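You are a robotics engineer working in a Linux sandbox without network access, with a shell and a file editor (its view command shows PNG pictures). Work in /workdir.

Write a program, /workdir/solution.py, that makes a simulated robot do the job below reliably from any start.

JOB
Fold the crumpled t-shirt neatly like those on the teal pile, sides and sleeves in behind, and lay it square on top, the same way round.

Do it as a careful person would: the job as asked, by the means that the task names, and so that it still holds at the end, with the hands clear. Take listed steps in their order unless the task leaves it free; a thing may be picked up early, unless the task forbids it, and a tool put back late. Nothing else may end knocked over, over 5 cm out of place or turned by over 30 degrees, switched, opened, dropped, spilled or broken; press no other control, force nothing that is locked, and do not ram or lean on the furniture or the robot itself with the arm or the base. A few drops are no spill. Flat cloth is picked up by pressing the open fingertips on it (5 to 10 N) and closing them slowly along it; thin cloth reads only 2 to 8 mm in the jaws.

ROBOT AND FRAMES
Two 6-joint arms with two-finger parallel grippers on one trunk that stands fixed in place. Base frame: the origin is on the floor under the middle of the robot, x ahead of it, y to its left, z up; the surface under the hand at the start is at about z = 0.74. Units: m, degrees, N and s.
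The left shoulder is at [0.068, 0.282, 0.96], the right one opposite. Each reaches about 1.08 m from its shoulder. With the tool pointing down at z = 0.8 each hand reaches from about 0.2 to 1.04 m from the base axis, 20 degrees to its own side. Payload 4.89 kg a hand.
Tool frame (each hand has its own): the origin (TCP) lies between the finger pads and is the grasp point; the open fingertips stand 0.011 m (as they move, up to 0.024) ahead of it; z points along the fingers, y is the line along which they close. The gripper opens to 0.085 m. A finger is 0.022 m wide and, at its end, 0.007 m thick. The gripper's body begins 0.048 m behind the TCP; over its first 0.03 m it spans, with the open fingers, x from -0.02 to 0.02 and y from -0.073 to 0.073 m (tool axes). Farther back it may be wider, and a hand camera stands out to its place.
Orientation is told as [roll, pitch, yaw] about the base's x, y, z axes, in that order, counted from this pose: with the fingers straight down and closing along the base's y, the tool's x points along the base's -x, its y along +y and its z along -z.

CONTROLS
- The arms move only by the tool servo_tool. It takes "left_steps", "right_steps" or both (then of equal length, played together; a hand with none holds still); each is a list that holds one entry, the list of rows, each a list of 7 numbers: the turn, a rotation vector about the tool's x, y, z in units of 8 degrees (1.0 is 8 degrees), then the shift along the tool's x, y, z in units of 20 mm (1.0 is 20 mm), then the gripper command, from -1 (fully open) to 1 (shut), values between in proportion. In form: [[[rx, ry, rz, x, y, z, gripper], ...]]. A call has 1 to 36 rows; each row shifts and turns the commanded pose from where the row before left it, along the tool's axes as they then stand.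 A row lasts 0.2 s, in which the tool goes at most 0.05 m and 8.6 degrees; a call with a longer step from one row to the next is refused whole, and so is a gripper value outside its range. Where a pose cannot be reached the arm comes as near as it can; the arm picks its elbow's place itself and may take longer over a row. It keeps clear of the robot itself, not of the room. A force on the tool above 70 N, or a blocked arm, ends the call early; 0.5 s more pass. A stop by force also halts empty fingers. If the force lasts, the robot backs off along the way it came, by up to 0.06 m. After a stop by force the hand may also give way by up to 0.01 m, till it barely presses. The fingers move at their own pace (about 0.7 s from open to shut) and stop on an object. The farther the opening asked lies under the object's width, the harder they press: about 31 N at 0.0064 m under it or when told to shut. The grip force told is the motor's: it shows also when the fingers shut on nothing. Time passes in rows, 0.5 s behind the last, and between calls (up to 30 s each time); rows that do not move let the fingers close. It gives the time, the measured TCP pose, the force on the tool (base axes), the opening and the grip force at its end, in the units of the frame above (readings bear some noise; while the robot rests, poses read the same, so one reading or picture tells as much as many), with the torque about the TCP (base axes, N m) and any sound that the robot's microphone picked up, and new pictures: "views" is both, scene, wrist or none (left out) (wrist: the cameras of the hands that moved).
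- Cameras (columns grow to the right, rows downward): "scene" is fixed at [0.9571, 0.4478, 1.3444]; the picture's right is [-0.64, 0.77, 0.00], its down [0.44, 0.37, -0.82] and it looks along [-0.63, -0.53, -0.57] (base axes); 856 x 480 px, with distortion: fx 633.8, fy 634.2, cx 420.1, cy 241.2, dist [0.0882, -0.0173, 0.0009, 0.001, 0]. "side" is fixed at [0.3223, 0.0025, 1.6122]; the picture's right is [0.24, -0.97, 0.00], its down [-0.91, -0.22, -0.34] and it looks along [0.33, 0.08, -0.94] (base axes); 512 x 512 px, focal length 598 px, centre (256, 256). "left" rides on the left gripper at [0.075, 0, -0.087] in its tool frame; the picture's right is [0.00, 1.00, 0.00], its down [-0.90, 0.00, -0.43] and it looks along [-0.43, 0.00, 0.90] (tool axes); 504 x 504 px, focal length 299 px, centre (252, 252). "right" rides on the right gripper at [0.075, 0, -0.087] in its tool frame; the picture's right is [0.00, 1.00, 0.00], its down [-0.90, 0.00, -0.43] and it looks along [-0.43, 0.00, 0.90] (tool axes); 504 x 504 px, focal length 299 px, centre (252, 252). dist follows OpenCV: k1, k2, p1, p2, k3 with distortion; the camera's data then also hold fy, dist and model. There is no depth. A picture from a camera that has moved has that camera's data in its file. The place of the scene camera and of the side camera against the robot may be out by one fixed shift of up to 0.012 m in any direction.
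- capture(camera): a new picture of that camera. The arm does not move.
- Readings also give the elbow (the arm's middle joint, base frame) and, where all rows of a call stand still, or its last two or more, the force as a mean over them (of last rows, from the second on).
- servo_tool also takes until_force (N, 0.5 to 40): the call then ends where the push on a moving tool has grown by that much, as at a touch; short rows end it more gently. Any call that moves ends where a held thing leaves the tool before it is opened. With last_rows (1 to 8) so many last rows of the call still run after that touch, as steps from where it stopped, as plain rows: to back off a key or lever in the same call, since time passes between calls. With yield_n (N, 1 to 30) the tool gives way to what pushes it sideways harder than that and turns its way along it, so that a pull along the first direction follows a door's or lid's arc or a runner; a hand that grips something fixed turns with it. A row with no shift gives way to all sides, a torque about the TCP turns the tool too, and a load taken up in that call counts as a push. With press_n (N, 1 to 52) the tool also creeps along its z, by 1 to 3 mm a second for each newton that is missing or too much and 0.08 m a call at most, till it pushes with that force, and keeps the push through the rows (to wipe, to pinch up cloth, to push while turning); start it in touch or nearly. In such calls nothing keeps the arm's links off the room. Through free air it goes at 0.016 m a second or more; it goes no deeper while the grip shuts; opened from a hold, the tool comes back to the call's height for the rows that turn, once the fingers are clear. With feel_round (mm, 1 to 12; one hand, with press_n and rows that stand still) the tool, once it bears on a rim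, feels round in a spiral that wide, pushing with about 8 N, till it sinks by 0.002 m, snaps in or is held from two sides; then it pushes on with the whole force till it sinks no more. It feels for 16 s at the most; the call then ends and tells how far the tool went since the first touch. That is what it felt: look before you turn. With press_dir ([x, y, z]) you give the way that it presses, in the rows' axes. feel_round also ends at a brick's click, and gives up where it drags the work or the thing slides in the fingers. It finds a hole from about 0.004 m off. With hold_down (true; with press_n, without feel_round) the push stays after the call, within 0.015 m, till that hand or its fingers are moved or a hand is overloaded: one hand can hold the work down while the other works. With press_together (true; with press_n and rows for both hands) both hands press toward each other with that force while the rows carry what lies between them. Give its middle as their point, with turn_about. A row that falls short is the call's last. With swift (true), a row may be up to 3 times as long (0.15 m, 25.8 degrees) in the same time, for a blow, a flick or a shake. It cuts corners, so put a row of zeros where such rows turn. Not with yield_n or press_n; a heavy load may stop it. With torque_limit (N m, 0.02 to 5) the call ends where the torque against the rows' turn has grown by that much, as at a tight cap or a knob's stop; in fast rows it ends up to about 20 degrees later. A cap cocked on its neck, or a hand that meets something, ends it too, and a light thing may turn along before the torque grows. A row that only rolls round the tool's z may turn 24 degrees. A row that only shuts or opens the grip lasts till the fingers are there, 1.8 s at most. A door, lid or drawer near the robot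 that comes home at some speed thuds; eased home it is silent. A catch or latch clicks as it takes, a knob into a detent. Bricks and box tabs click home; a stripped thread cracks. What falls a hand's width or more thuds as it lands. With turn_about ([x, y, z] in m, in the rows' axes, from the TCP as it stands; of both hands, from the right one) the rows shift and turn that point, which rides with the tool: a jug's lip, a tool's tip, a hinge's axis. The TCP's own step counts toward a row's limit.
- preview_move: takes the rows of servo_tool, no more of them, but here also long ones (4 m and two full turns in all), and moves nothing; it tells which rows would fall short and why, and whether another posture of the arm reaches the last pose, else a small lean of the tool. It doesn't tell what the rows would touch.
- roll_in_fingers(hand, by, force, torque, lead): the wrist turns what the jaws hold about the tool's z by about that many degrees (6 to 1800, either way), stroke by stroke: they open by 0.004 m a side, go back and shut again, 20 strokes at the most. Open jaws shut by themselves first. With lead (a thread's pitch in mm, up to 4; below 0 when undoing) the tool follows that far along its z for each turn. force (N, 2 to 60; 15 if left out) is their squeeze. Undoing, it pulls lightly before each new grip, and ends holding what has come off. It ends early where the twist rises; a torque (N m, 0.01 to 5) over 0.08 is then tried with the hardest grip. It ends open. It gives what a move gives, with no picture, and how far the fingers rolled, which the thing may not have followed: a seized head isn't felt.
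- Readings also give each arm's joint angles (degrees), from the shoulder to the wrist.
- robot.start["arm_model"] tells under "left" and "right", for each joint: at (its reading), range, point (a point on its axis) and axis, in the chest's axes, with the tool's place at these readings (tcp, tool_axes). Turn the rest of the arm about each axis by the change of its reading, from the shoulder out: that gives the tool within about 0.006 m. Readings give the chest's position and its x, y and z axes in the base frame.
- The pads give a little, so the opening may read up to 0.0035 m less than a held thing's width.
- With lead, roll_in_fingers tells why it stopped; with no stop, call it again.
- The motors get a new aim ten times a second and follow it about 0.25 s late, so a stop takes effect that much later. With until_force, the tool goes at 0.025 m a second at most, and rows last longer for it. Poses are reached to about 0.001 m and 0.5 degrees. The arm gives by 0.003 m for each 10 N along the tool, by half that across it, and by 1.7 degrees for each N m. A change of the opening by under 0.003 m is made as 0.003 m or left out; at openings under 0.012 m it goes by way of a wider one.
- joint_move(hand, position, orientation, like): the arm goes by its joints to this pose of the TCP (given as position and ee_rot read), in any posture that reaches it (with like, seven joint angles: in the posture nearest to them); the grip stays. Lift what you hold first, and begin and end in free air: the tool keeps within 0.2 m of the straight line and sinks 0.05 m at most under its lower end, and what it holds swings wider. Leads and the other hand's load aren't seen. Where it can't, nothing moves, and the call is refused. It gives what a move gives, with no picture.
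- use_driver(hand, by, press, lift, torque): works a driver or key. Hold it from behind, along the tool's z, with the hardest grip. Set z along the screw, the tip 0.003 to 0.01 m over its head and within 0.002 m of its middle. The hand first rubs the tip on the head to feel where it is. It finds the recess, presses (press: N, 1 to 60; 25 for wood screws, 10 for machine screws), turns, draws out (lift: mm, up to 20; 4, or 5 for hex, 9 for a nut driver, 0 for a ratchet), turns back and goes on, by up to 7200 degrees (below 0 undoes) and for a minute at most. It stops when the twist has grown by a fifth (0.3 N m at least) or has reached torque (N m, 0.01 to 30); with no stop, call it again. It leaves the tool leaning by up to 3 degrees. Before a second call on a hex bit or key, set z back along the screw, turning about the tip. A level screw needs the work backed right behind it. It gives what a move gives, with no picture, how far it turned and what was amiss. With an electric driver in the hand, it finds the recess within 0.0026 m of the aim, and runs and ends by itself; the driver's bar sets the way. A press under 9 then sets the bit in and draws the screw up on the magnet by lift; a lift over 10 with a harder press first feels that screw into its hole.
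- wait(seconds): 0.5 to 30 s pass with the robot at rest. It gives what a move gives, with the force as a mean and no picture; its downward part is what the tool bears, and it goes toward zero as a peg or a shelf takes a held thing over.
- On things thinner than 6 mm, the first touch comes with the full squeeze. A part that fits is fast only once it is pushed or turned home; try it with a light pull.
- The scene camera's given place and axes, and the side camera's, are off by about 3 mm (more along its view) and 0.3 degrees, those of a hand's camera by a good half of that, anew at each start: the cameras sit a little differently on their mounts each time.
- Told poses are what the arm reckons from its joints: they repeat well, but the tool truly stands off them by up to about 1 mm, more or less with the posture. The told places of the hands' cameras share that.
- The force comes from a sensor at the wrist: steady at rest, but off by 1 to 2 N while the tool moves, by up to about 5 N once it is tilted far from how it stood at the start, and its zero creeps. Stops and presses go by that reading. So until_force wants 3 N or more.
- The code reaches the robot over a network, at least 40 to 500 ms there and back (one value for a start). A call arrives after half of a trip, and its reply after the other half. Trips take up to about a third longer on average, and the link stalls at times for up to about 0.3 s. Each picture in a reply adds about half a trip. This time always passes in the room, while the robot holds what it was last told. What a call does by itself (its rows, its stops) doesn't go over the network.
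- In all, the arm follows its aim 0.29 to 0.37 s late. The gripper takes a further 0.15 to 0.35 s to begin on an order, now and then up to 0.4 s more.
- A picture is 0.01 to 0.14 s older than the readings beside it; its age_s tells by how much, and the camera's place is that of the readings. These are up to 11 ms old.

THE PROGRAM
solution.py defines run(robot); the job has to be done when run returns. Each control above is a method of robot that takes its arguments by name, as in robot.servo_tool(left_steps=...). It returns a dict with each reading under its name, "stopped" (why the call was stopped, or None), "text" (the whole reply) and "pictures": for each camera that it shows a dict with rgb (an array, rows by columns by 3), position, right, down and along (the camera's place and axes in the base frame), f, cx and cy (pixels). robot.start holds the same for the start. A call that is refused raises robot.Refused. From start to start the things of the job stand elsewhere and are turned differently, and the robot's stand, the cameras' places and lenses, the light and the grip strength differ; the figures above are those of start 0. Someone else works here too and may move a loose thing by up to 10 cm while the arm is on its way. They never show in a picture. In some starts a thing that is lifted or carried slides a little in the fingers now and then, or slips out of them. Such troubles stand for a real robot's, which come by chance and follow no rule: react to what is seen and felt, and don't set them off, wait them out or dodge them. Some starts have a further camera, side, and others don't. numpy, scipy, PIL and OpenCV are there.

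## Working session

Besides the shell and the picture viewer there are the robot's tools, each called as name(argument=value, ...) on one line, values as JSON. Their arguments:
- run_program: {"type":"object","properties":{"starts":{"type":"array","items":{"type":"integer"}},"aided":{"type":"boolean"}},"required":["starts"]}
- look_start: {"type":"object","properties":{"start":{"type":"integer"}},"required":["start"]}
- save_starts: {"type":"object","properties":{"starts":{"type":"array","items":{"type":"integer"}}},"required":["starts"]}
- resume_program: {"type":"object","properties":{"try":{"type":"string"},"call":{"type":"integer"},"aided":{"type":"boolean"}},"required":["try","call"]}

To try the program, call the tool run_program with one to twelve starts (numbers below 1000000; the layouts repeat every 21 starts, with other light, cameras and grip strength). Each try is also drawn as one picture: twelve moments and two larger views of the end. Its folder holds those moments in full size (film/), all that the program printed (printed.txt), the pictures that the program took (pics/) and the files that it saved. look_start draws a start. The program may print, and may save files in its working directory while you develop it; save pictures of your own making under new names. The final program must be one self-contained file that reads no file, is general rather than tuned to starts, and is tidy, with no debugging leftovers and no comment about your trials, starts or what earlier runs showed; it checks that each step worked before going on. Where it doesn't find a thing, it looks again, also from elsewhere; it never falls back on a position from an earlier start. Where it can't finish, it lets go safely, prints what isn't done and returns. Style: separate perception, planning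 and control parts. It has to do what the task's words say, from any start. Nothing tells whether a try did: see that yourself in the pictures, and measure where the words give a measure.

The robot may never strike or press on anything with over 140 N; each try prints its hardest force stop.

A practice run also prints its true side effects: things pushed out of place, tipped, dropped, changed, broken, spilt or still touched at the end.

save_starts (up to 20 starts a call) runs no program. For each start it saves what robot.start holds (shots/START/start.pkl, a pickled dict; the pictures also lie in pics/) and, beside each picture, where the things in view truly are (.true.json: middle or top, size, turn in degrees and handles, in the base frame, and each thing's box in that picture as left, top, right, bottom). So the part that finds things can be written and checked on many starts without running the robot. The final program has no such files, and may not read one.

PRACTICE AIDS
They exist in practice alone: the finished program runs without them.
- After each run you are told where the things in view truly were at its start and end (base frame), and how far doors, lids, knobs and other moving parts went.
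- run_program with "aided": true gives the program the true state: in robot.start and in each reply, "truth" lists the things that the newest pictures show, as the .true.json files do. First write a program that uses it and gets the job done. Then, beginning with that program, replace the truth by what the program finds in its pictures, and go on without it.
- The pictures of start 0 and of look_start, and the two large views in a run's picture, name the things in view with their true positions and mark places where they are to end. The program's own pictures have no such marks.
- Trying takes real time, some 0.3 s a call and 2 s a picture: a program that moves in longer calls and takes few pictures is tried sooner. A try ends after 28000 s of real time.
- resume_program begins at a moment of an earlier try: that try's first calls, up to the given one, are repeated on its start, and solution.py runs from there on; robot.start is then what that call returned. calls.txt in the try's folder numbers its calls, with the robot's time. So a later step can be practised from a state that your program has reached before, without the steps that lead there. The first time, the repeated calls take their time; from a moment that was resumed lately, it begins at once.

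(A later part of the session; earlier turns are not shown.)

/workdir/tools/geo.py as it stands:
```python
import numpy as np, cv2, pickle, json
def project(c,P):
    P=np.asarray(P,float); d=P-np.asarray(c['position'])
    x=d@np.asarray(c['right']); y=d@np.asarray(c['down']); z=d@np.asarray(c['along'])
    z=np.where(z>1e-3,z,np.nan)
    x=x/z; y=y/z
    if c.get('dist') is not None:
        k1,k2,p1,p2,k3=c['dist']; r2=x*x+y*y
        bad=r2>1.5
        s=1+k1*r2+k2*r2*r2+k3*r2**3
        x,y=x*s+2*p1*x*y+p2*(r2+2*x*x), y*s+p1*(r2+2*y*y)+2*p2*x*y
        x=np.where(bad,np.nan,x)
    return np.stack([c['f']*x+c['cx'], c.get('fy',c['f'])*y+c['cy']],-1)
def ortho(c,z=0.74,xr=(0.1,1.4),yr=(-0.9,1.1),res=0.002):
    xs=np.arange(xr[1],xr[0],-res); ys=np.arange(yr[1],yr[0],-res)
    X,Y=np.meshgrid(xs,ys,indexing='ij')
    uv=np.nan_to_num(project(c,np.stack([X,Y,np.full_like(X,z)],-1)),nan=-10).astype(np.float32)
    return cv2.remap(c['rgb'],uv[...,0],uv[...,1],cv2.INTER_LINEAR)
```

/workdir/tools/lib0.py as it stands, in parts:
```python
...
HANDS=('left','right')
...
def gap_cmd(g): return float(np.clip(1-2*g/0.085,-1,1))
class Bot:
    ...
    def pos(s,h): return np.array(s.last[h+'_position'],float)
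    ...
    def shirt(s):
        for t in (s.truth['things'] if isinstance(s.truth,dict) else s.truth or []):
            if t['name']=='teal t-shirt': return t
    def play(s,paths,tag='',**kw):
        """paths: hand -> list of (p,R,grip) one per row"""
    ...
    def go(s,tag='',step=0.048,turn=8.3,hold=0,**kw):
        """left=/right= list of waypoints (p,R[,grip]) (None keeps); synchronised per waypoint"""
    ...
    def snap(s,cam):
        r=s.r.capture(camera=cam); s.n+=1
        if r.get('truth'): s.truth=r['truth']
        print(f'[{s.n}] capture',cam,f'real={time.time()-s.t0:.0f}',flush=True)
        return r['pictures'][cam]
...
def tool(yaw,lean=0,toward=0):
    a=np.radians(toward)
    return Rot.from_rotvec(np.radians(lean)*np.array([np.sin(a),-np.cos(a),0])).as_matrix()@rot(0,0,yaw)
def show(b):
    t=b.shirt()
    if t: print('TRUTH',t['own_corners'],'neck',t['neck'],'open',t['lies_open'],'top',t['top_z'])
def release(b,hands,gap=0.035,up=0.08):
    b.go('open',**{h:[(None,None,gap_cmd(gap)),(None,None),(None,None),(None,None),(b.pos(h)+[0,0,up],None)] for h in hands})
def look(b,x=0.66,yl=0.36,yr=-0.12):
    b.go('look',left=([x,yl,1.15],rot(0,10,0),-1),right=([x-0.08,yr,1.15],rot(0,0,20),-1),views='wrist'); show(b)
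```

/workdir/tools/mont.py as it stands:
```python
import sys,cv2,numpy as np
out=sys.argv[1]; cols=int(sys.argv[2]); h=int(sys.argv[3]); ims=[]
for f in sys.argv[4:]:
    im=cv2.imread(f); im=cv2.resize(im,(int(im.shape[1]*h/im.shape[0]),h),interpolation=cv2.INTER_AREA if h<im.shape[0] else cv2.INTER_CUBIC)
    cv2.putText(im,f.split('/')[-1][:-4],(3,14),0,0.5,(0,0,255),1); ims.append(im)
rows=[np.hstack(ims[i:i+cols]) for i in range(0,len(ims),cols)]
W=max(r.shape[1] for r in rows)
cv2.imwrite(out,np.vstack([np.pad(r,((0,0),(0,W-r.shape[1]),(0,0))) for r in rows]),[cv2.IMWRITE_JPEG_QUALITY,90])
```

resume_program(try="004_start0", call=13, aided=true)

```text
start 0: the program ran to its end; ended at 69 s after 5 calls; force stops 0; side effects: none; picture: runs/005_start0/film.png
truly, at the start (base frame, m): teal t-shirt middle [0.633, 0.031, 0.766], its own corners (two of the hem, then the upper outer ends) [[0.579, 0.006, 0.746], [0.603, 0.054, 0.742], [0.644, -0.002, 0.741], [0.627, 0.177, 0.747]], the middle of its top edge [0.672, 0.071, 0.742], 20% lying open; folded teal t-shirt middle [0.587, -0.219, 0.771], turned -82.0 degrees; folded teal t-shirt middle [0.599, -0.207, 0.75], turned -84.0 degrees
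truly, at the end (base frame, m): teal t-shirt middle [0.569, 0.174, 0.747], its own corners (two of the hem, then the upper outer ends) [[0.806, 0.301, 0.742], [0.749, -0.042, 0.746], [0.492, -0.029, 0.747], [0.476, 0.464, 0.752]], the middle of its top edge [0.581, 0.208, 0.746], 67% lying open; folded teal t-shirt middle [0.587, -0.219, 0.771], turned -82.0 degrees; folded teal t-shirt middle [0.599, -0.207, 0.75], turned -84.0 degrees
[1] ready t=58.3 real=13 l [0.4199, 0.4535, 1.1598] [-24.9, 0.0, 90.2] F[0.3, -1.5, -1.1] gap 0.0032 30.8 | r [0.4196, -0.014, 1.1602] [-24.9, 0.4, 90.1] F[0.6, 1.4, -0.5] gap 0.0072 8.5 
[2] fling t=61.2 real=33 l [0.4803, 0.4523, 0.7858] [-24.9, 0.0, 89.7] F[0.9, -1.1, -0.8] gap 0.0032 30.7 | r [0.4792, -0.0128, 0.7853] [-24.8, -0.1, 90.2] F[0.9, 1.2, -0.2] gap 0.0072 9.2 
TRUTH [[0.807, 0.301, 0.742], [0.749, -0.041, 0.747], [0.49, -0.031, 0.76], [0.484, 0.475, 0.779]] neck [0.58, 0.21, 0.746] open 0.65 top 0.788
[3] open t=64.6 real=49 l [0.48, 0.4525, 0.865] [-25.0, 0.0, 89.8] F[0.3, 0.0, -1.6] gap 0.0352 0.1 | r [0.4795, -0.0131, 0.8651] [-24.7, -0.1, 90.2] F[0.9, 0.1, -0.6] gap 0.0352 0.1 
[4] look t=68.0 real=53 l [0.6596, 0.36, 1.1508] [0.0, 9.7, -0.1] F[-1.2, 1.0, -0.4] gap 0.0852 0.0 | r [0.5791, -0.1194, 1.1508] [0.0, -0.3, 19.8] F[0.2, 0.3, -0.3] gap 0.0852 0.0 
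TRUTH [[0.806, 0.301, 0.742], [0.749, -0.042, 0.746], [0.492, -0.029, 0.747], [0.476, 0.464, 0.752]] neck [0.581, 0.208, 0.746] open 0.67 top 0.772
[5] capture side real=54
```

```bash
cd /workdir; cat > tools/last.sh <<'E'
#!/bin/bash
# last.sh cols height [run] : montage of the pictures the newest run took
R=${3:-$(ls -d runs/* | tail -1)}
F=$(ls $R/pics/*.png); first=$(basename $(echo "$F" | head -1) | cut -c1-3)
python3 tools/mont.py view/a.jpg $1 $2 $(echo "$F" | grep -v "/${first}_" | grep -E "${4:-.}")
E
chmod +x tools/last.sh; tools/last.sh 3 400
```

```text
(no output)
```

View /workdir/view/a.jpg

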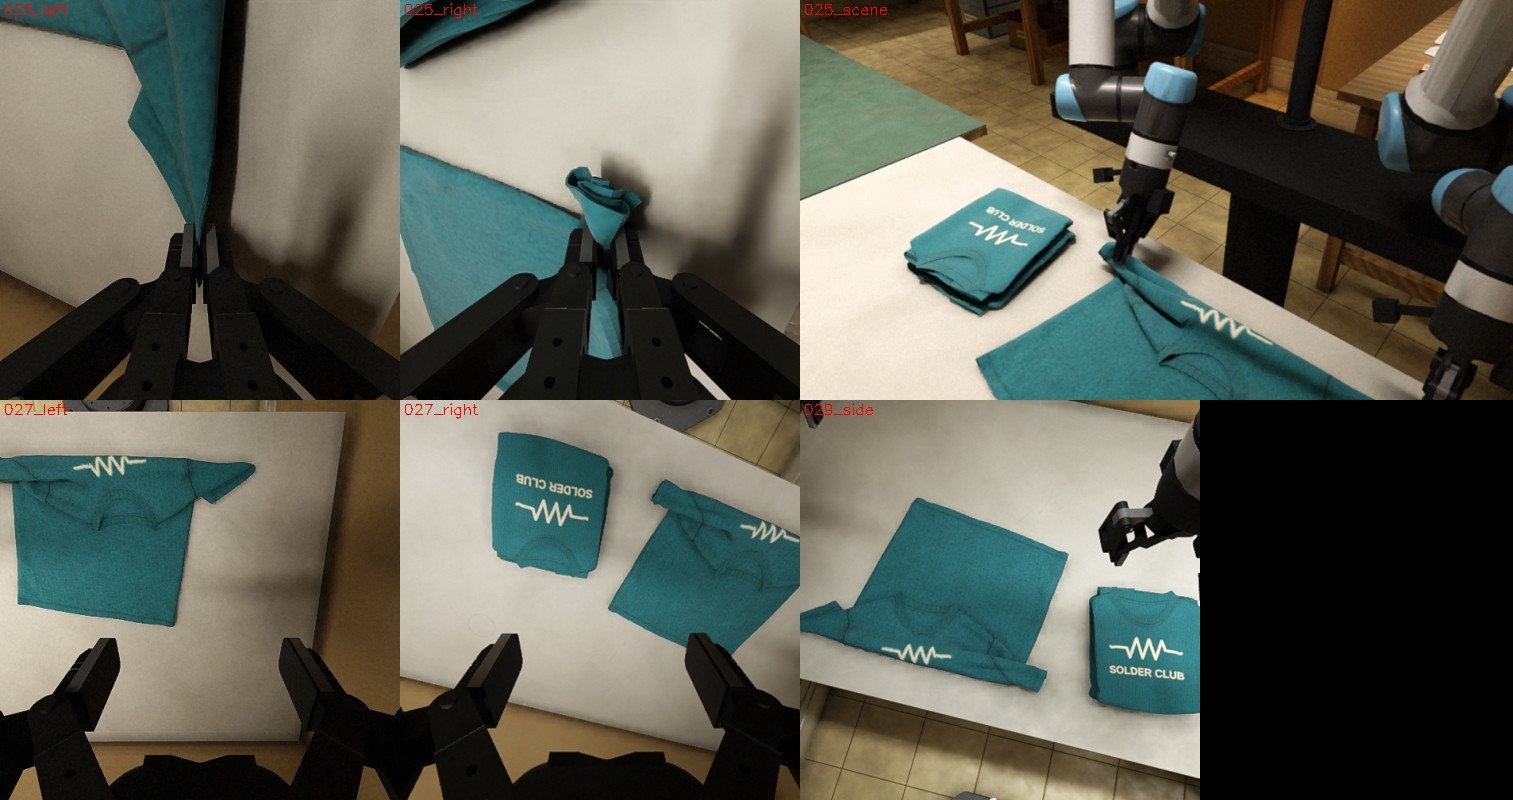

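```bash
cd /workdir; ls runs tools; cat runs/005_start0/calls.txt | tail -8; cat > tools/orth.py <<'E'
import sys; sys.path.insert(0,'tools')
from geo import *
# orth.py out x0 x1 y0 y1 res cols pics...
out=sys.argv[1]; x0,x1,y0,y1,res=map(float,sys.argv[2:7]); cols=int(sys.argv[7]); ims=[]
for f in sys.argv[8:]:
    c=json.load(open(f[:-4]+'.json')); c['rgb']=cv2.imread(f)
    o=ortho(c,0.743,(x0,x1),(y0,y1),res)
    for x in np.arange(np.ceil(x0*10)/10,x1,0.1):
        r=int((x1-x)/res); cv2.line(o,(0,r),(12,r),(0,0,255),1); cv2.putText(o,f'{x:.1f}',(14,r+4),0,0.4,(0,0,255),1)
        for y in np.arange(np.ceil(y0*10)/10,y1,0.1): cv2.circle(o,(int((y1-y)/res),r),1,(0,0,255),-1)
    for y in np.arange(np.ceil(y0*10)/10,y1,0.1):
        r=int((y1-y)/res); cv2.putText(o,f'{y:.1f}',(r-10,12),0,0.4,(0,0,255),1)
    cv2.putText(o,f.split('/')[-1][:-4],(40,30),0,0.5,(255,0,0),1)
    ims.append(o)
while len(ims)%cols: ims.append(ims[0]*0)
cv2.imwrite(out,np.vstack([np.hstack(ims[i:i+cols]) for i in range(0,len(ims),cols)]),[cv2.IMWRITE_JPEG_QUALITY,90])
E
P=runs/005_start0/pics; python3 tools/orth.py view/a.jpg 0.38 0.9 -0.36 0.54 0.0008 1 $P/029_side.png $P/027_left.png
```

```text
runs:
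002_start0
003_start0
004_start0
005_start0

tools:
e1.py
e2.py
e3.py
e4.py
geo.py
last.sh
lib0.py
mont.py
sheet.py
t1.py
t2.py
11 49.5 s servo_tool
12 54.5 s servo_tool
13 55.2 s capture
14 58.3 s servo_tool
15 61.2 s servo_tool
16 64.6 s servo_tool
17 68.0 s servo_tool
18 68.7 s capture
```

View /workdir/view/a.jpg

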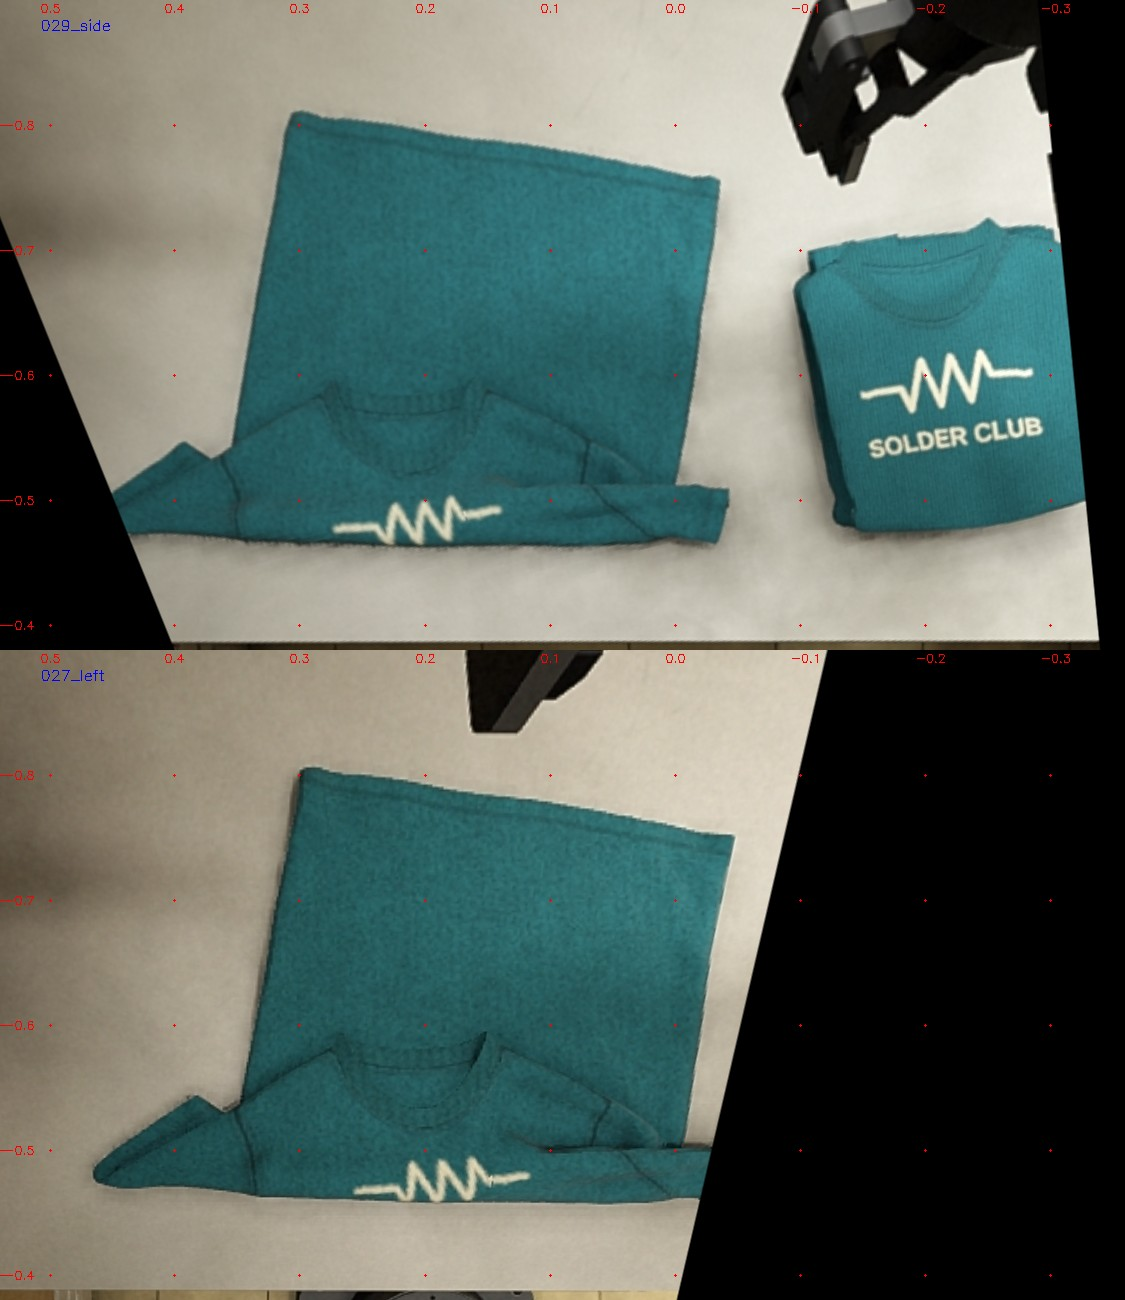

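```bash
cd /workdir; cat >> tools/lib0.py <<'E'
def tipdrop(R,reach=0.025):
    """height of the TCP above the lowest fingertip point, and the tip's offset"""
    return reach*(-R[2,2])+0.011*abs(R[2,0])
def pinch(b,T,gap=0.04,press=6,n=4,above=0.84,views=None):
    g=gap_cmd(gap); W={}
    for h,(xy,R) in T.items():
        p=np.array([*xy,0.74])-0.022*R[:,2]; p[2]=0.743+tipdrop(R)
        W[h]=[([p[0],p[1],above],R,g),(p+[0,0,0.012],None),(p,None)]
    b.go('above',**W)
    b.play({h:[(b.pos(h),b.R(h),g)]*2+[(b.pos(h),b.R(h),g+(1-g)*(i+1)/n) for i in range(n)] for h in T},'close',press_n=press,views=views)
def fling(b,T,yc,w,R,views='wrist',hold=4):
    def P(x,z): return {'left':([x,yc+w/2,z],R),'right':([x,yc-w/2,z],R)}
    b.go('ready',hold=hold,**P(*T[0])); 
    b.play({h:[(np.array(P(*t)[h][0]),R,1.0) for t in T[1:]] for h in HANDS},'fling',swift=True,views=views); show(b)
E
cat > tools/e5.py <<'E'
def run(robot):
    b=Bot(robot)
    pinch(b,{'left':((0.787,0.284),tool(81)),'right':((0.733,-0.02),tool(30,30,30))},views='wrist')
    R=tool(90,25,0)
    b.go('lift',left=[([0.77,0.29,0.9],None),([0.5,0.38,1.3],R)],right=[([0.72,-0.01,0.9],None),([0.5,0.085,1.3],R)],views='both'); show(b)
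    T=[(0.40,1.30),(0.48,1.30),(0.60,1.30),(0.71,1.27),(0.76,1.2),(0.72,1.07),(0.63,0.95),(0.55,0.86),(0.50,0.81),(0.47,0.785),(0.45,0.775)]
    fling(b,T,0.23,0.30,R)
    release(b,HANDS); look(b,0.72); b.snap('side')
E
cat tools/lib0.py tools/e5.py > solution.py
```

```text
(no output)
```

resume_program(try="005_start0", call=18, aided=true)

```text
start 0: the program ran to its end; ended at 95 s after 8 calls; force stops 0; side effects: none; picture: runs/006_start0/film.png
truly, at the start (base frame, m): teal t-shirt middle [0.633, 0.031, 0.766], its own corners (two of the hem, then the upper outer ends) [[0.579, 0.006, 0.746], [0.603, 0.054, 0.742], [0.644, -0.002, 0.741], [0.627, 0.177, 0.747]], the middle of its top edge [0.672, 0.071, 0.742], 20% lying open; folded teal t-shirt middle [0.587, -0.219, 0.771], turned -82.0 degrees; folded teal t-shirt middle [0.599, -0.207, 0.75], turned -84.0 degrees
truly, at the end (base frame, m): teal t-shirt middle [0.658, 0.202, 0.746], its own corners (two of the hem, then the upper outer ends) [[0.457, 0.398, 0.751], [0.479, 0.076, 0.748], [0.764, -0.045, 0.758], [0.819, 0.38, 0.758]], the middle of its top edge [0.727, 0.195, 0.742], 75% lying open; folded teal t-shirt middle [0.587, -0.219, 0.771], turned -82.0 degrees; folded teal t-shirt middle [0.599, -0.207, 0.75], turned -84.0 degrees
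[1] above t=72.5 real=4 l [0.786, 0.2841, 0.7681] [0.0, 0.0, 81.0] F[-0.8, 0.7, 0.9] gap 0.04 0.0 | r [0.7227, -0.0266, 0.7706] [-0.2, -29.9, 30.0] F[-0.5, 0.8, 0.0] gap 0.0404 0.0 
[2] close t=76.9 real=25 l [0.7862, 0.2842, 0.7659] [0.2, -0.1, 81.0] F[-2.0, 0.0, 6.2] gap 0.0036 30.8 | r [0.7258, -0.0237, 0.7681] [-0.2, -30.0, 30.4] F[-0.7, 1.2, 6.9] gap 0.0032 30.9 
[3] lift t=81.3 real=58 l [0.4989, 0.3807, 1.2961] [-24.8, 0.3, 90.0] F[-0.1, 0.2, -2.0] gap 0.0036 31.2 | r [0.5011, 0.0851, 1.2956] [-24.9, 0.0, 89.7] F[0.4, 0.7, -0.5] gap 0.0032 31.0 
TRUTH [[0.51, 0.401, 1.277], [0.523, 0.083, 1.277], [0.531, 0.012, 0.946], [0.493, 0.376, 0.889]] neck [0.469, 0.2, 0.845] open 0.17 top 1.29
[4] ready t=84.2 real=76 l [0.4003, 0.3801, 1.2997] [-25.1, -0.1, 89.9] F[-0.2, -1.1, -1.2] gap 0.0036 30.4 | r [0.4004, 0.0798, 1.3007] [-24.9, -0.2, 90.0] F[0.6, 0.9, -0.7] gap 0.0032 30.7 
[5] fling t=87.5 real=104 l [0.4517, 0.3814, 0.7752] [-25.2, -0.1, 89.9] F[-0.1, -0.2, -1.0] gap 0.0036 30.4 | r [0.4507, 0.078, 0.7754] [-25.0, 0.4, 90.0] F[1.0, 0.9, 0.3] gap 0.0032 31.0 
TRUTH [[0.464, 0.402, 0.756], [0.472, 0.077, 0.757], [0.764, -0.045, 0.758], [0.819, 0.38, 0.759]] neck [0.727, 0.195, 0.742] open 0.74 top 0.77
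[6] open t=90.8 real=124 l [0.4516, 0.3811, 0.8552] [-25.2, -0.1, 90.0] F[-0.4, 0.1, -1.1] gap 0.0356 0.1 | r [0.4505, 0.0776, 0.8553] [-25.1, 0.3, 90.1] F[0.2, 0.0, -1.2] gap 0.0352 0.0 
[7] look t=94.3 real=128 l [0.7202, 0.3601, 1.1499] [-0.1, 10.1, 0.0] F[-1.6, 1.1, -0.5] gap 0.0852 0.1 | r [0.6404, -0.1206, 1.1496] [-0.1, 0.1, 20.0] F[1.2, -0.2, -0.4] gap 0.0852 0.0 
TRUTH [[0.457, 0.398, 0.751], [0.479, 0.076, 0.748], [0.764, -0.045, 0.758], [0.819, 0.38, 0.758]] neck [0.727, 0.195, 0.742] open 0.75 top 0.77
[8] capture side real=130
```

```bash
cd /workdir; tools/last.sh 4 340
```

```text
(no output)
```

View /workdir/view/a.jpg

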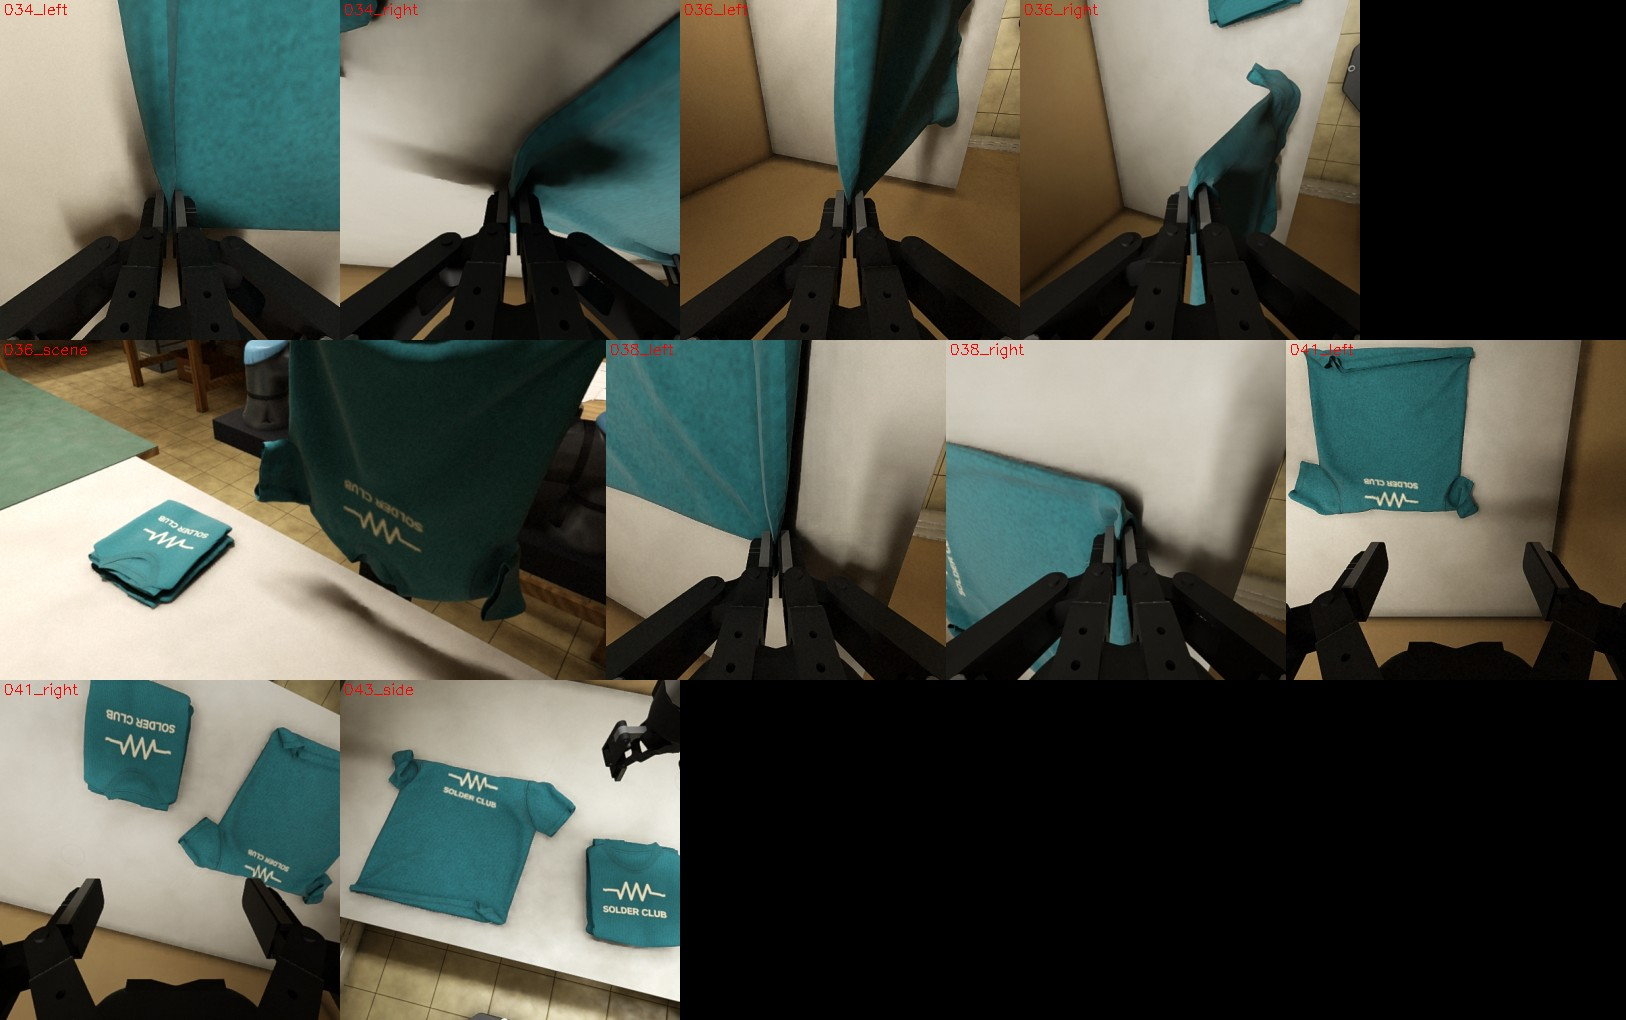

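```bash
cd /workdir; cat runs/006_start0/calls.txt | tail -9; P=runs/006_start0/pics; python3 tools/orth.py view/a.jpg 0.38 0.9 -0.16 0.54 0.0008 1 $P/041_left.png
```

```text
18 68.7 s capture
19 72.5 s servo_tool
20 76.9 s servo_tool
21 81.3 s servo_tool
22 84.2 s servo_tool
23 87.5 s servo_tool
24 90.8 s servo_tool
25 94.3 s servo_tool
26 95.0 s capture
```

View /workdir/view/a.jpg

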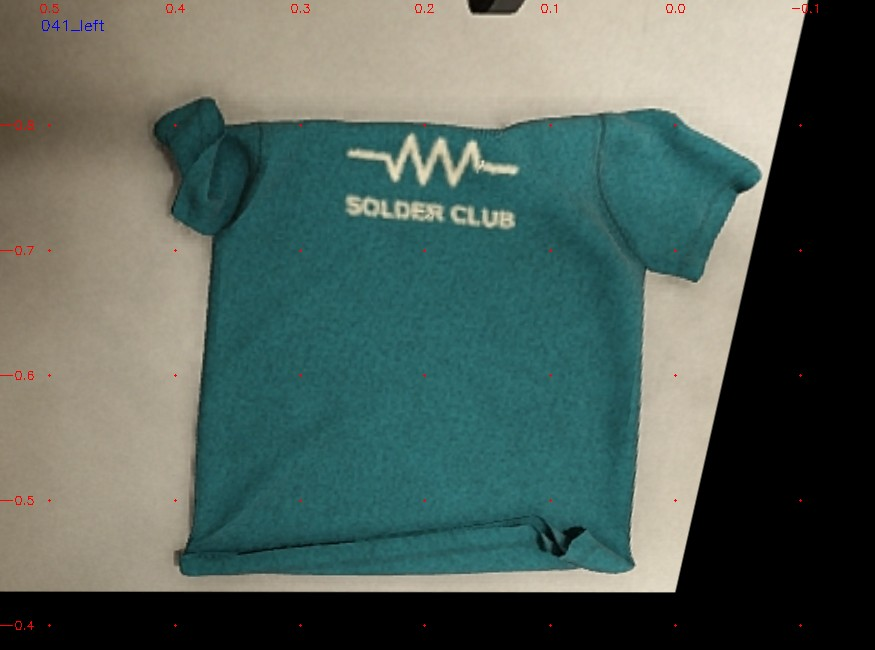

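```bash
cd /workdir; cat >> tools/lib0.py <<'E'
def unpinch(b,hands,gap=0.045,press=3,n=5,up=0.08):
    g=gap_cmd(gap)
    b.play({h:[(b.pos(h),b.R(h),1.0)]*3+[(b.pos(h),b.R(h),1+(g-1)*(i+1)/n) for i in range(n)] for h in hands},'unpinch',press_n=press)
    b.go('up',**{h:(b.pos(h)+[0,0,up],None) for h in hands})
E
cat > tools/e6.py <<'E'
def run(robot):
    b=Bot(robot)
    R=tool(90,25,0); R2=tool(90,55,0)
    def P(x,z,R=R,w=0.30,yc=0.23): return {'left':([x,yc+w/2,z],R),'right':([x,yc-w/2,z],R)}
    W=[P(0.86,1.26,R2)]*3+[P(0.85,1.2,R2),P(0.52,0.87),P(0.46,0.85),P(0.42,0.83),P(0.44,0.79)]
    b.go('lay',step=0.04,left=[w['left'] for w in W],right=[w['right'] for w in W]); show(b)
    release(b,HANDS); look(b,0.74)
    t=b.shirt(); n=np.array(t['neck'][:2]); c=np.array(t['own_corners'])[:2,:2].mean(0)
    v=(c-n)/np.linalg.norm(c-n); u=np.array([v[1],-v[0]]); yaw=np.degrees(np.arctan2(-v[1],-v[0]))
    print(n,v,u)
    pinch(b,{'left':(n+0.10*u+0.025*v,tool(yaw,20,yaw)),'right':(n-0.10*u+0.025*v,tool(yaw,20,yaw))},gap=0.035,views='wrist')
    R=tool(0,20,0)
    b.go('lift',left=[(b.pos('left')+[-0.02,0,0.1],None),([0.5,0.32,1.3],R)],right=[(b.pos('right')+[-0.02,0,0.1],None),([0.5,0.14,1.3],R)],views='both'); show(b)
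E
cat tools/lib0.py tools/e6.py > solution.py
```

```text
(no output)
```

resume_program(try="006_start0", call=22, aided=true)

```text
start 0: the program ran to its end; ended at 113 s after 6 calls; force stops 0; side effects: shirt is still touched; picture: runs/007_start0/film.png
truly, at the start (base frame, m): teal t-shirt middle [0.633, 0.031, 0.766], its own corners (two of the hem, then the upper outer ends) [[0.579, 0.006, 0.746], [0.603, 0.054, 0.742], [0.644, -0.002, 0.741], [0.627, 0.177, 0.747]], the middle of its top edge [0.672, 0.071, 0.742], 20% lying open; folded teal t-shirt middle [0.587, -0.219, 0.771], turned -82.0 degrees; folded teal t-shirt middle [0.599, -0.207, 0.75], turned -84.0 degrees
truly, at the end (base frame, m): teal t-shirt middle [0.483, 0.233, 1.098], its own corners (two of the hem, then the upper outer ends) [[0.44, 0.348, 0.862], [0.448, 0.098, 0.853], [0.517, 0.147, 1.124], [0.506, 0.335, 1.128]], the middle of its top edge [0.537, 0.231, 1.249], 13% lying open
[1] lay t=91.6 real=40 l [0.4299, 0.3811, 0.8349] [-25.4, -0.3, 89.9] F[-0.4, -0.6, -1.1] gap 0.0036 31.3 | r [0.4199, 0.0777, 0.8294] [-25.3, 0.3, 90.3] F[0.8, 1.3, -0.4] gap 0.0032 30.2 
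SHORT t: 91.6
left_position: [0.4299, 0.3811, 0.8349]
left_ee_rot: [-25.4, -0.3, 89.9]
left_force: [-0.4, -0.6, -1.1]
left_moment: [-0.03, -0.15, -0.01]
left_finger_gap: 0.0036
left_grip_force: 31.3
left_joint angles: [-21.4, 2.3, 0.0, 159.1, 185.3, 81.2, 70.3]
left_elbow: [0.0781, 0.42, 1.3848]
left hand out of reach, approached as far as the arm can: row 32 (row 32: the arm would meet the robot's body; short by 0.01 m and 0.0 degrees)
right_position: [0.4199, 0.0777, 0.8294]
right_ee_rot: [-25.3, 0.3, 90.3]
right_force: [0.8, 1.3, -0.4]
right_moment: [-0.02, -0.01, -0.03]
right_finger_gap: 0.0032
right_grip_force: 30.2
right_joint angles: [48.9, 29.6, 0.0, 112.9, 159.6, 108.9, -44.3]
right_elbow
TRUTH [[0.442, 0.403, 0.816], [0.442, 0.076, 0.811], [0.724, -0.042, 0.752], [0.759, 0.451, 0.756]] neck [0.827, 0.203, 0.742] open 0.82 top 0.829
[2] open t=95.3 real=53 l [0.4315, 0.3821, 0.9141] [-25.4, -0.3, 89.9] F[-0.3, 0.1, -1.2] gap 0.0356 0.0 | r [0.4208, 0.078, 0.9096] [-25.2, 0.3, 90.3] F[-0.2, 0.6, -0.8] gap 0.0352 0.1 
[3] look t=99.6 real=58 l [0.7394, 0.361, 1.1489] [-0.2, 10.1, 0.1] F[-1.2, 1.1, 0.8] gap 0.0852 0.0 | r [0.66, -0.121, 1.1498] [-0.1, 0.0, 19.9] F[0.0, -0.4, -0.4] gap 0.0852 0.1 
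TRUTH [[0.455, 0.394, 0.755], [0.436, 0.078, 0.768], [0.724, -0.042, 0.752], [0.759, 0.451, 0.756]] neck [0.827, 0.203, 0.742] open 0.85 top 0.768
[0.827 0.203] [-0.99627968  0.08617885] [0.08617885 0.99627968]
[4] above t=103.5 real=63 l [0.8022, 0.3065, 0.7702] [-0.1, -19.8, -4.7] F[-0.6, 0.1, -0.2] gap 0.0352 0.1 | r [0.7851, 0.1073, 0.7702] [0.0, -20.2, -4.8] F[0.4, 0.3, -0.5] gap 0.0348 0.1 
[5] close t=106.9 real=83 l [0.8046, 0.3051, 0.768] [0.0, -20.2, -4.8] F[-1.0, -2.0, 6.1] gap 0.0036 28.8 | r [0.7873, 0.1077, 0.7683] [0.3, -20.2, -4.8] F[0.6, 2.9, 5.7] gap 0.0036 31.1 
[6] lift t=112.0 real=115 l [0.5039, 0.3209, 1.2983] [0.0, -19.7, -0.4] F[-0.5, 0.1, -1.2] gap 0.0036 28.8 | r [0.5053, 0.1418, 1.2971] [-0.3, -19.6, -0.4] F[0.3, 0.4, -1.7] gap 0.0036 30.4 
TRUTH [[0.437, 0.345, 0.862], [0.468, 0.097, 0.852], [0.52, 0.147, 1.124], [0.509, 0.336, 1.128]] neck [0.537, 0.231, 1.249] open 0.13 top 1.287
```

```bash
cd /workdir; tools/last.sh 4 380
```

```text
(no output)
```

View /workdir/view/a.jpg

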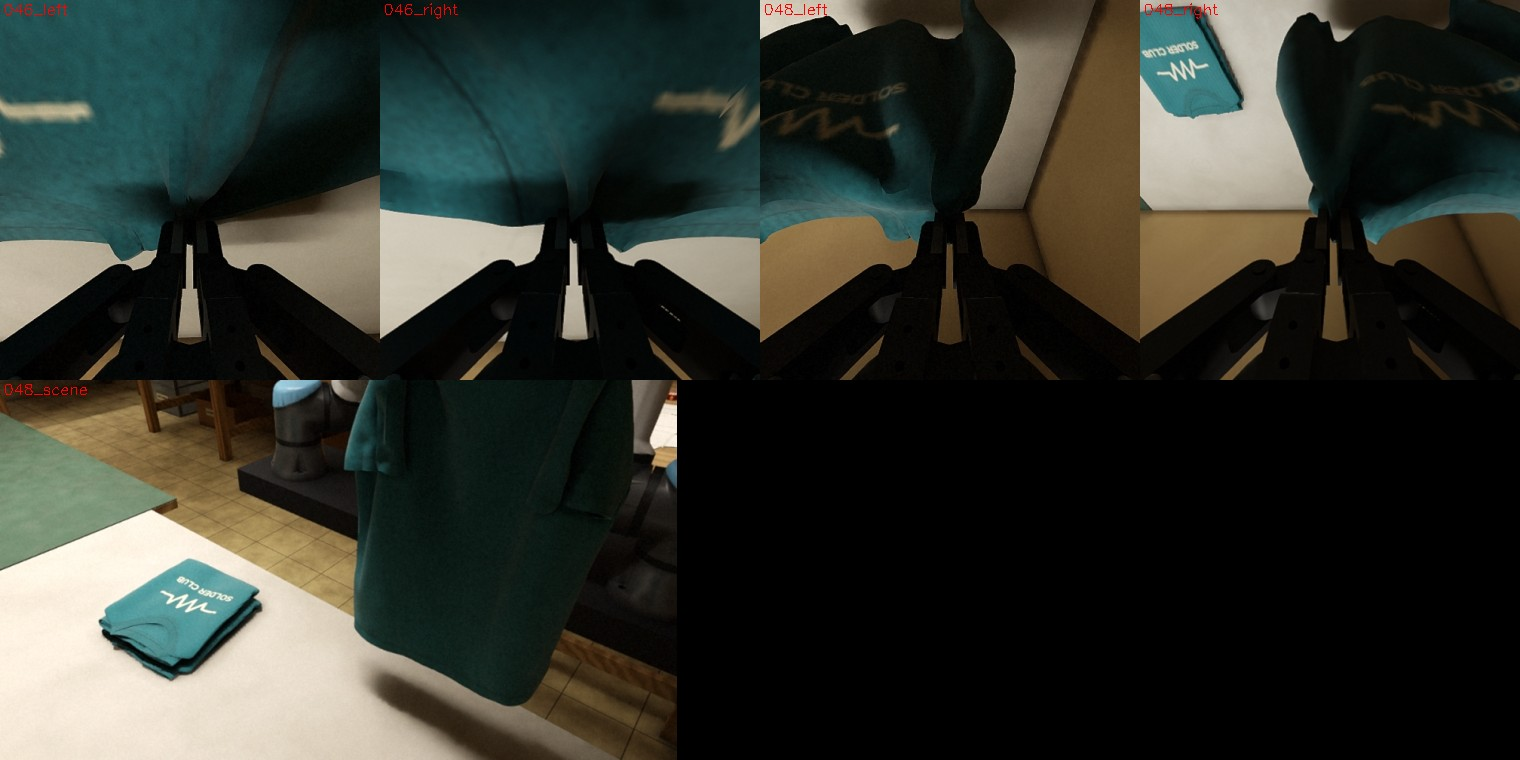

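```bash
cd /workdir; ls runs/007_start0/pics/*.png; tail -8 runs/007_start0/calls.txt; P=runs/007_start0/pics; python3 tools/orth.py view/a.jpg 0.38 0.9 -0.16 0.54 0.0008 1 $(ls $P/*left.png | head -1)
```

```text
runs/007_start0/pics/043_left.png
runs/007_start0/pics/043_right.png
runs/007_start0/pics/046_left.png
runs/007_start0/pics/046_right.png
runs/007_start0/pics/048_left.png
runs/007_start0/pics/048_right.png
runs/007_start0/pics/048_scene.png
21 81.3 s servo_tool
22 84.2 s servo_tool
23 91.6 s servo_tool
24 95.3 s servo_tool
25 99.6 s servo_tool
26 103.5 s servo_tool
27 106.9 s servo_tool
28 112.0 s servo_tool
```

View /workdir/view/a.jpg

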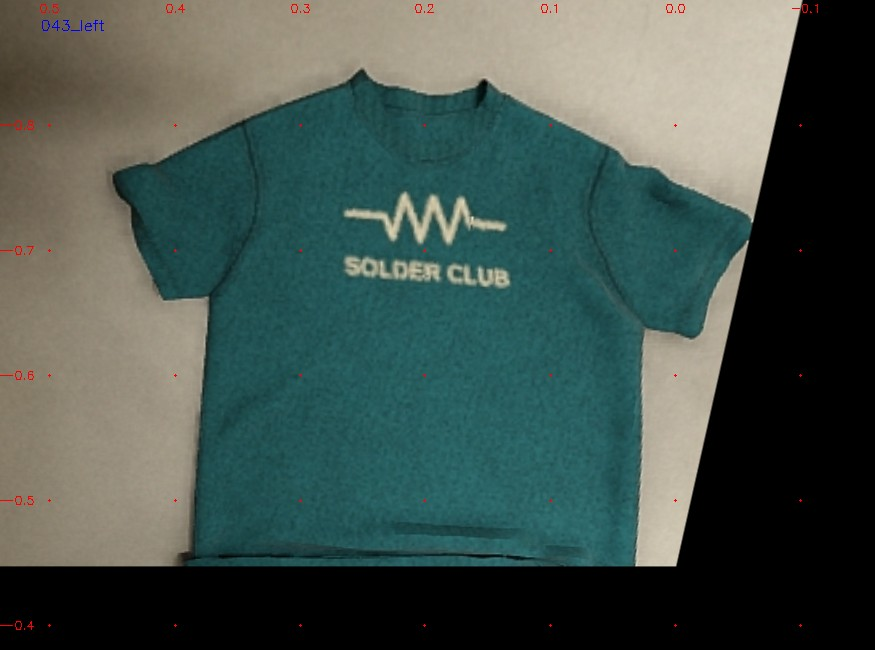

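```bash
cd /workdir; cat > tools/e7.py <<'E'
def run(robot):
    b=Bot(robot)
    def P(x,z,l=20,w=0.18,yc=0.23): return {'left':([x,yc+w/2,z],tool(0,l,0)),'right':([x,yc-w/2,z],tool(0,l,0))}
    b.go('ready',hold=6,**P(0.90,1.23,50)); show(b); b.snap('scene')
    W=[P(0.895,1.19,50),P(0.87,1.14,50),P(0.52,0.81),P(0.48,0.785),P(0.465,0.775)]
    b.go('lay',step=0.035,left=[w['left'] for w in W],right=[w['right'] for w in W],views='wrist'); show(b)
    unpinch(b,HANDS); look(b,0.80,0.25,-0.2); b.snap('side')
E
cat tools/lib0.py tools/e7.py > solution.py
```

```text
(no output)
```

resume_program(try="007_start0", call=28, aided=true)

```text
start 0: the program ran to its end; ended at 130 s after 7 calls; force stops 0; side effects: none; picture: runs/008_start0/film.png
truly, at the start (base frame, m): teal t-shirt middle [0.633, 0.031, 0.766], its own corners (two of the hem, then the upper outer ends) [[0.579, 0.006, 0.746], [0.603, 0.054, 0.742], [0.644, -0.002, 0.741], [0.627, 0.177, 0.747]], the middle of its top edge [0.672, 0.071, 0.742], 20% lying open; folded teal t-shirt middle [0.587, -0.219, 0.771], turned -82.0 degrees; folded teal t-shirt middle [0.599, -0.207, 0.75], turned -84.0 degrees
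truly, at the end (base frame, m): teal t-shirt middle [0.861, 0.201, 0.762], its own corners (two of the hem, then the upper outer ends) [[0.829, 0.332, 0.752], [0.77, 0.105, 0.742], [0.883, 0.145, 0.745], [0.898, 0.305, 0.741]], the middle of its top edge [0.93, 0.195, 0.742], 26% lying open; folded teal t-shirt middle [0.587, -0.219, 0.771], turned -82.0 degrees; folded teal t-shirt middle [0.599, -0.207, 0.75], turned -84.0 degrees
] [0.1, -46.8, 0.0] F[0.5, -0.3, -2.4] gap 0.0036 28.6 | r [0.8153, 0.1401, 1.2328] [0.5, -44.1, -0.3] F[-0.3, 1.2, -0.8] gap 0.0036 31.2 
SHORT t: 118.7
left_position: [0.8528, 0.3211, 1.2175]
left_ee_rot: [0.1, -46.8, 0.0]
left_force: [0.5, -0.3, -2.4]
left_moment: [-0.03, -0.15, -0.05]
left_finger_gap: 0.0036
left_grip_force: 28.6
left_joint angles: [-3.2, 21.0, 0.0, 75.8, 143.5, 87.7, -2.2]
left_elbow: [0.212, 0.4221, 1.357]
right_position: [0.8153, 0.1401, 1.2328]
right_ee_rot: [0.5, -44.1, -0.3]
right_force: [-0.3, 1.2, -0.8]
right_moment: [-0.07, -0.12, -0.06]
right_finger_gap: 0.0036
right_grip_force: 31.2
right_joint angles: [34.1, 61.4, 0.0, 1.2, 101.5, 112.7, 26.0]
right_elbow: [0.3651, -0.2051, 1.1632]
right hand out of reach, approached as far as the arm can: row 2 (row 2: joint 3 at its end (1 is at the shoulder); short
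TRUTH [[0.799, 0.351, 0.773], [0.758, 0.1, 0.784], [0.842, 0.143, 1.057], [0.867, 0.33, 1.041]] neck [0.879, 0.223, 1.203] open 0.13 top 1.227
LOW SLACK right unpinch -0.001
[4] unpinch t=123.0 real=42 l [0.8671, 0.3209, 1.204] [0.1, -46.6, 0.0] F[-0.6, 0.8, -1.3] gap 0.0448 0.1 | r [0.8228, 0.1393, 1.224] [0.5, -44.1, 0.1] F[-0.7, 1.2, 0.2] gap 0.0452 0.0 
LOW SLACK right up -0.04
[5] up t=125.1 real=44 l [0.8665, 0.3207, 1.2438] [0.1, -46.6, 0.0] F[0.3, 0.0, -2.6] gap 0.0448 0.0 | r [0.8229, 0.1391, 1.2249] [0.5, -44.1, 0.1] F[-0.7, 1.2, 0.0] gap 0.0452 0.1 
SHORT t: 125.1
left_position: [0.8665, 0.3207, 1.2438]
left_ee_rot: [0.1, -46.6, 0.0]
left_force: [0.3, 0.0, -2.6]
left_moment: [0.0, -0.24, -0.01]
left_finger_gap: 0.0448
left_grip_force: 0.0
left_joint angles: [-3.1, 22.7, 0.0, 69.5, 138.7, 87.8, -2.2]
left_elbow: [0.2239, 0.422, 1.3519]
right_position: [0.8229, 0.1391, 1.2249]
right_ee_rot: [0.5, -44.1, 0.1]
right_force: [-0.7, 1.2, 0.0]
right_moment: [-0.09, -0.1, -0.09]
right_finger_gap: 0.0452
right_grip_force: 0.1
right_joint angles: [33.7, 62.1, 0.0, 1.1, 102.4, 112.2, 25.3]
right_elbow: [0.3689, -0.2061, 1.159]
right hand out of reach, approached as far as the arm can: row 1 (row 1: joint 3 at its end (1 is at the shoulder); short by 0.03
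LOW SLACK left look -0.006
[6] look t=128.8 real=46 l [0.8012, 0.2526, 1.1519] [-0.1, 8.2, 0.2] F[-0.5, 0.3, 0.3] gap 0.0848 0.1 | r [0.7204, -0.1995, 1.1508] [0.0, -0.2, 19.8] F[0.7, 0.4, -0.4] gap 0.0852 0.1 
TRUTH [[0.829, 0.332, 0.752], [0.77, 0.105, 0.742], [0.883, 0.145, 0.745], [0.898, 0.305, 0.741]] neck [0.93, 0.195, 0.742] open 0.26 top 0.805
[7] capture side real=47
```

```bash
cd /workdir; P=$(ls -d runs/* | tail -1)/pics; python3 tools/orth.py view/b.jpg 0.38 0.98 -0.06 0.54 0.001 1 $(ls $P/*left.png | tail -1); python3 tools/mont.py view/a.jpg 3 500 view/b.jpg $(ls $P/*scene.png | tail -1) $(ls $P/*left.png | tail -2 | head -1) $(ls $P/*right.png | tail -2| head -1) $(ls $P/*side.png | tail -1)
```

```text
(no output)
```

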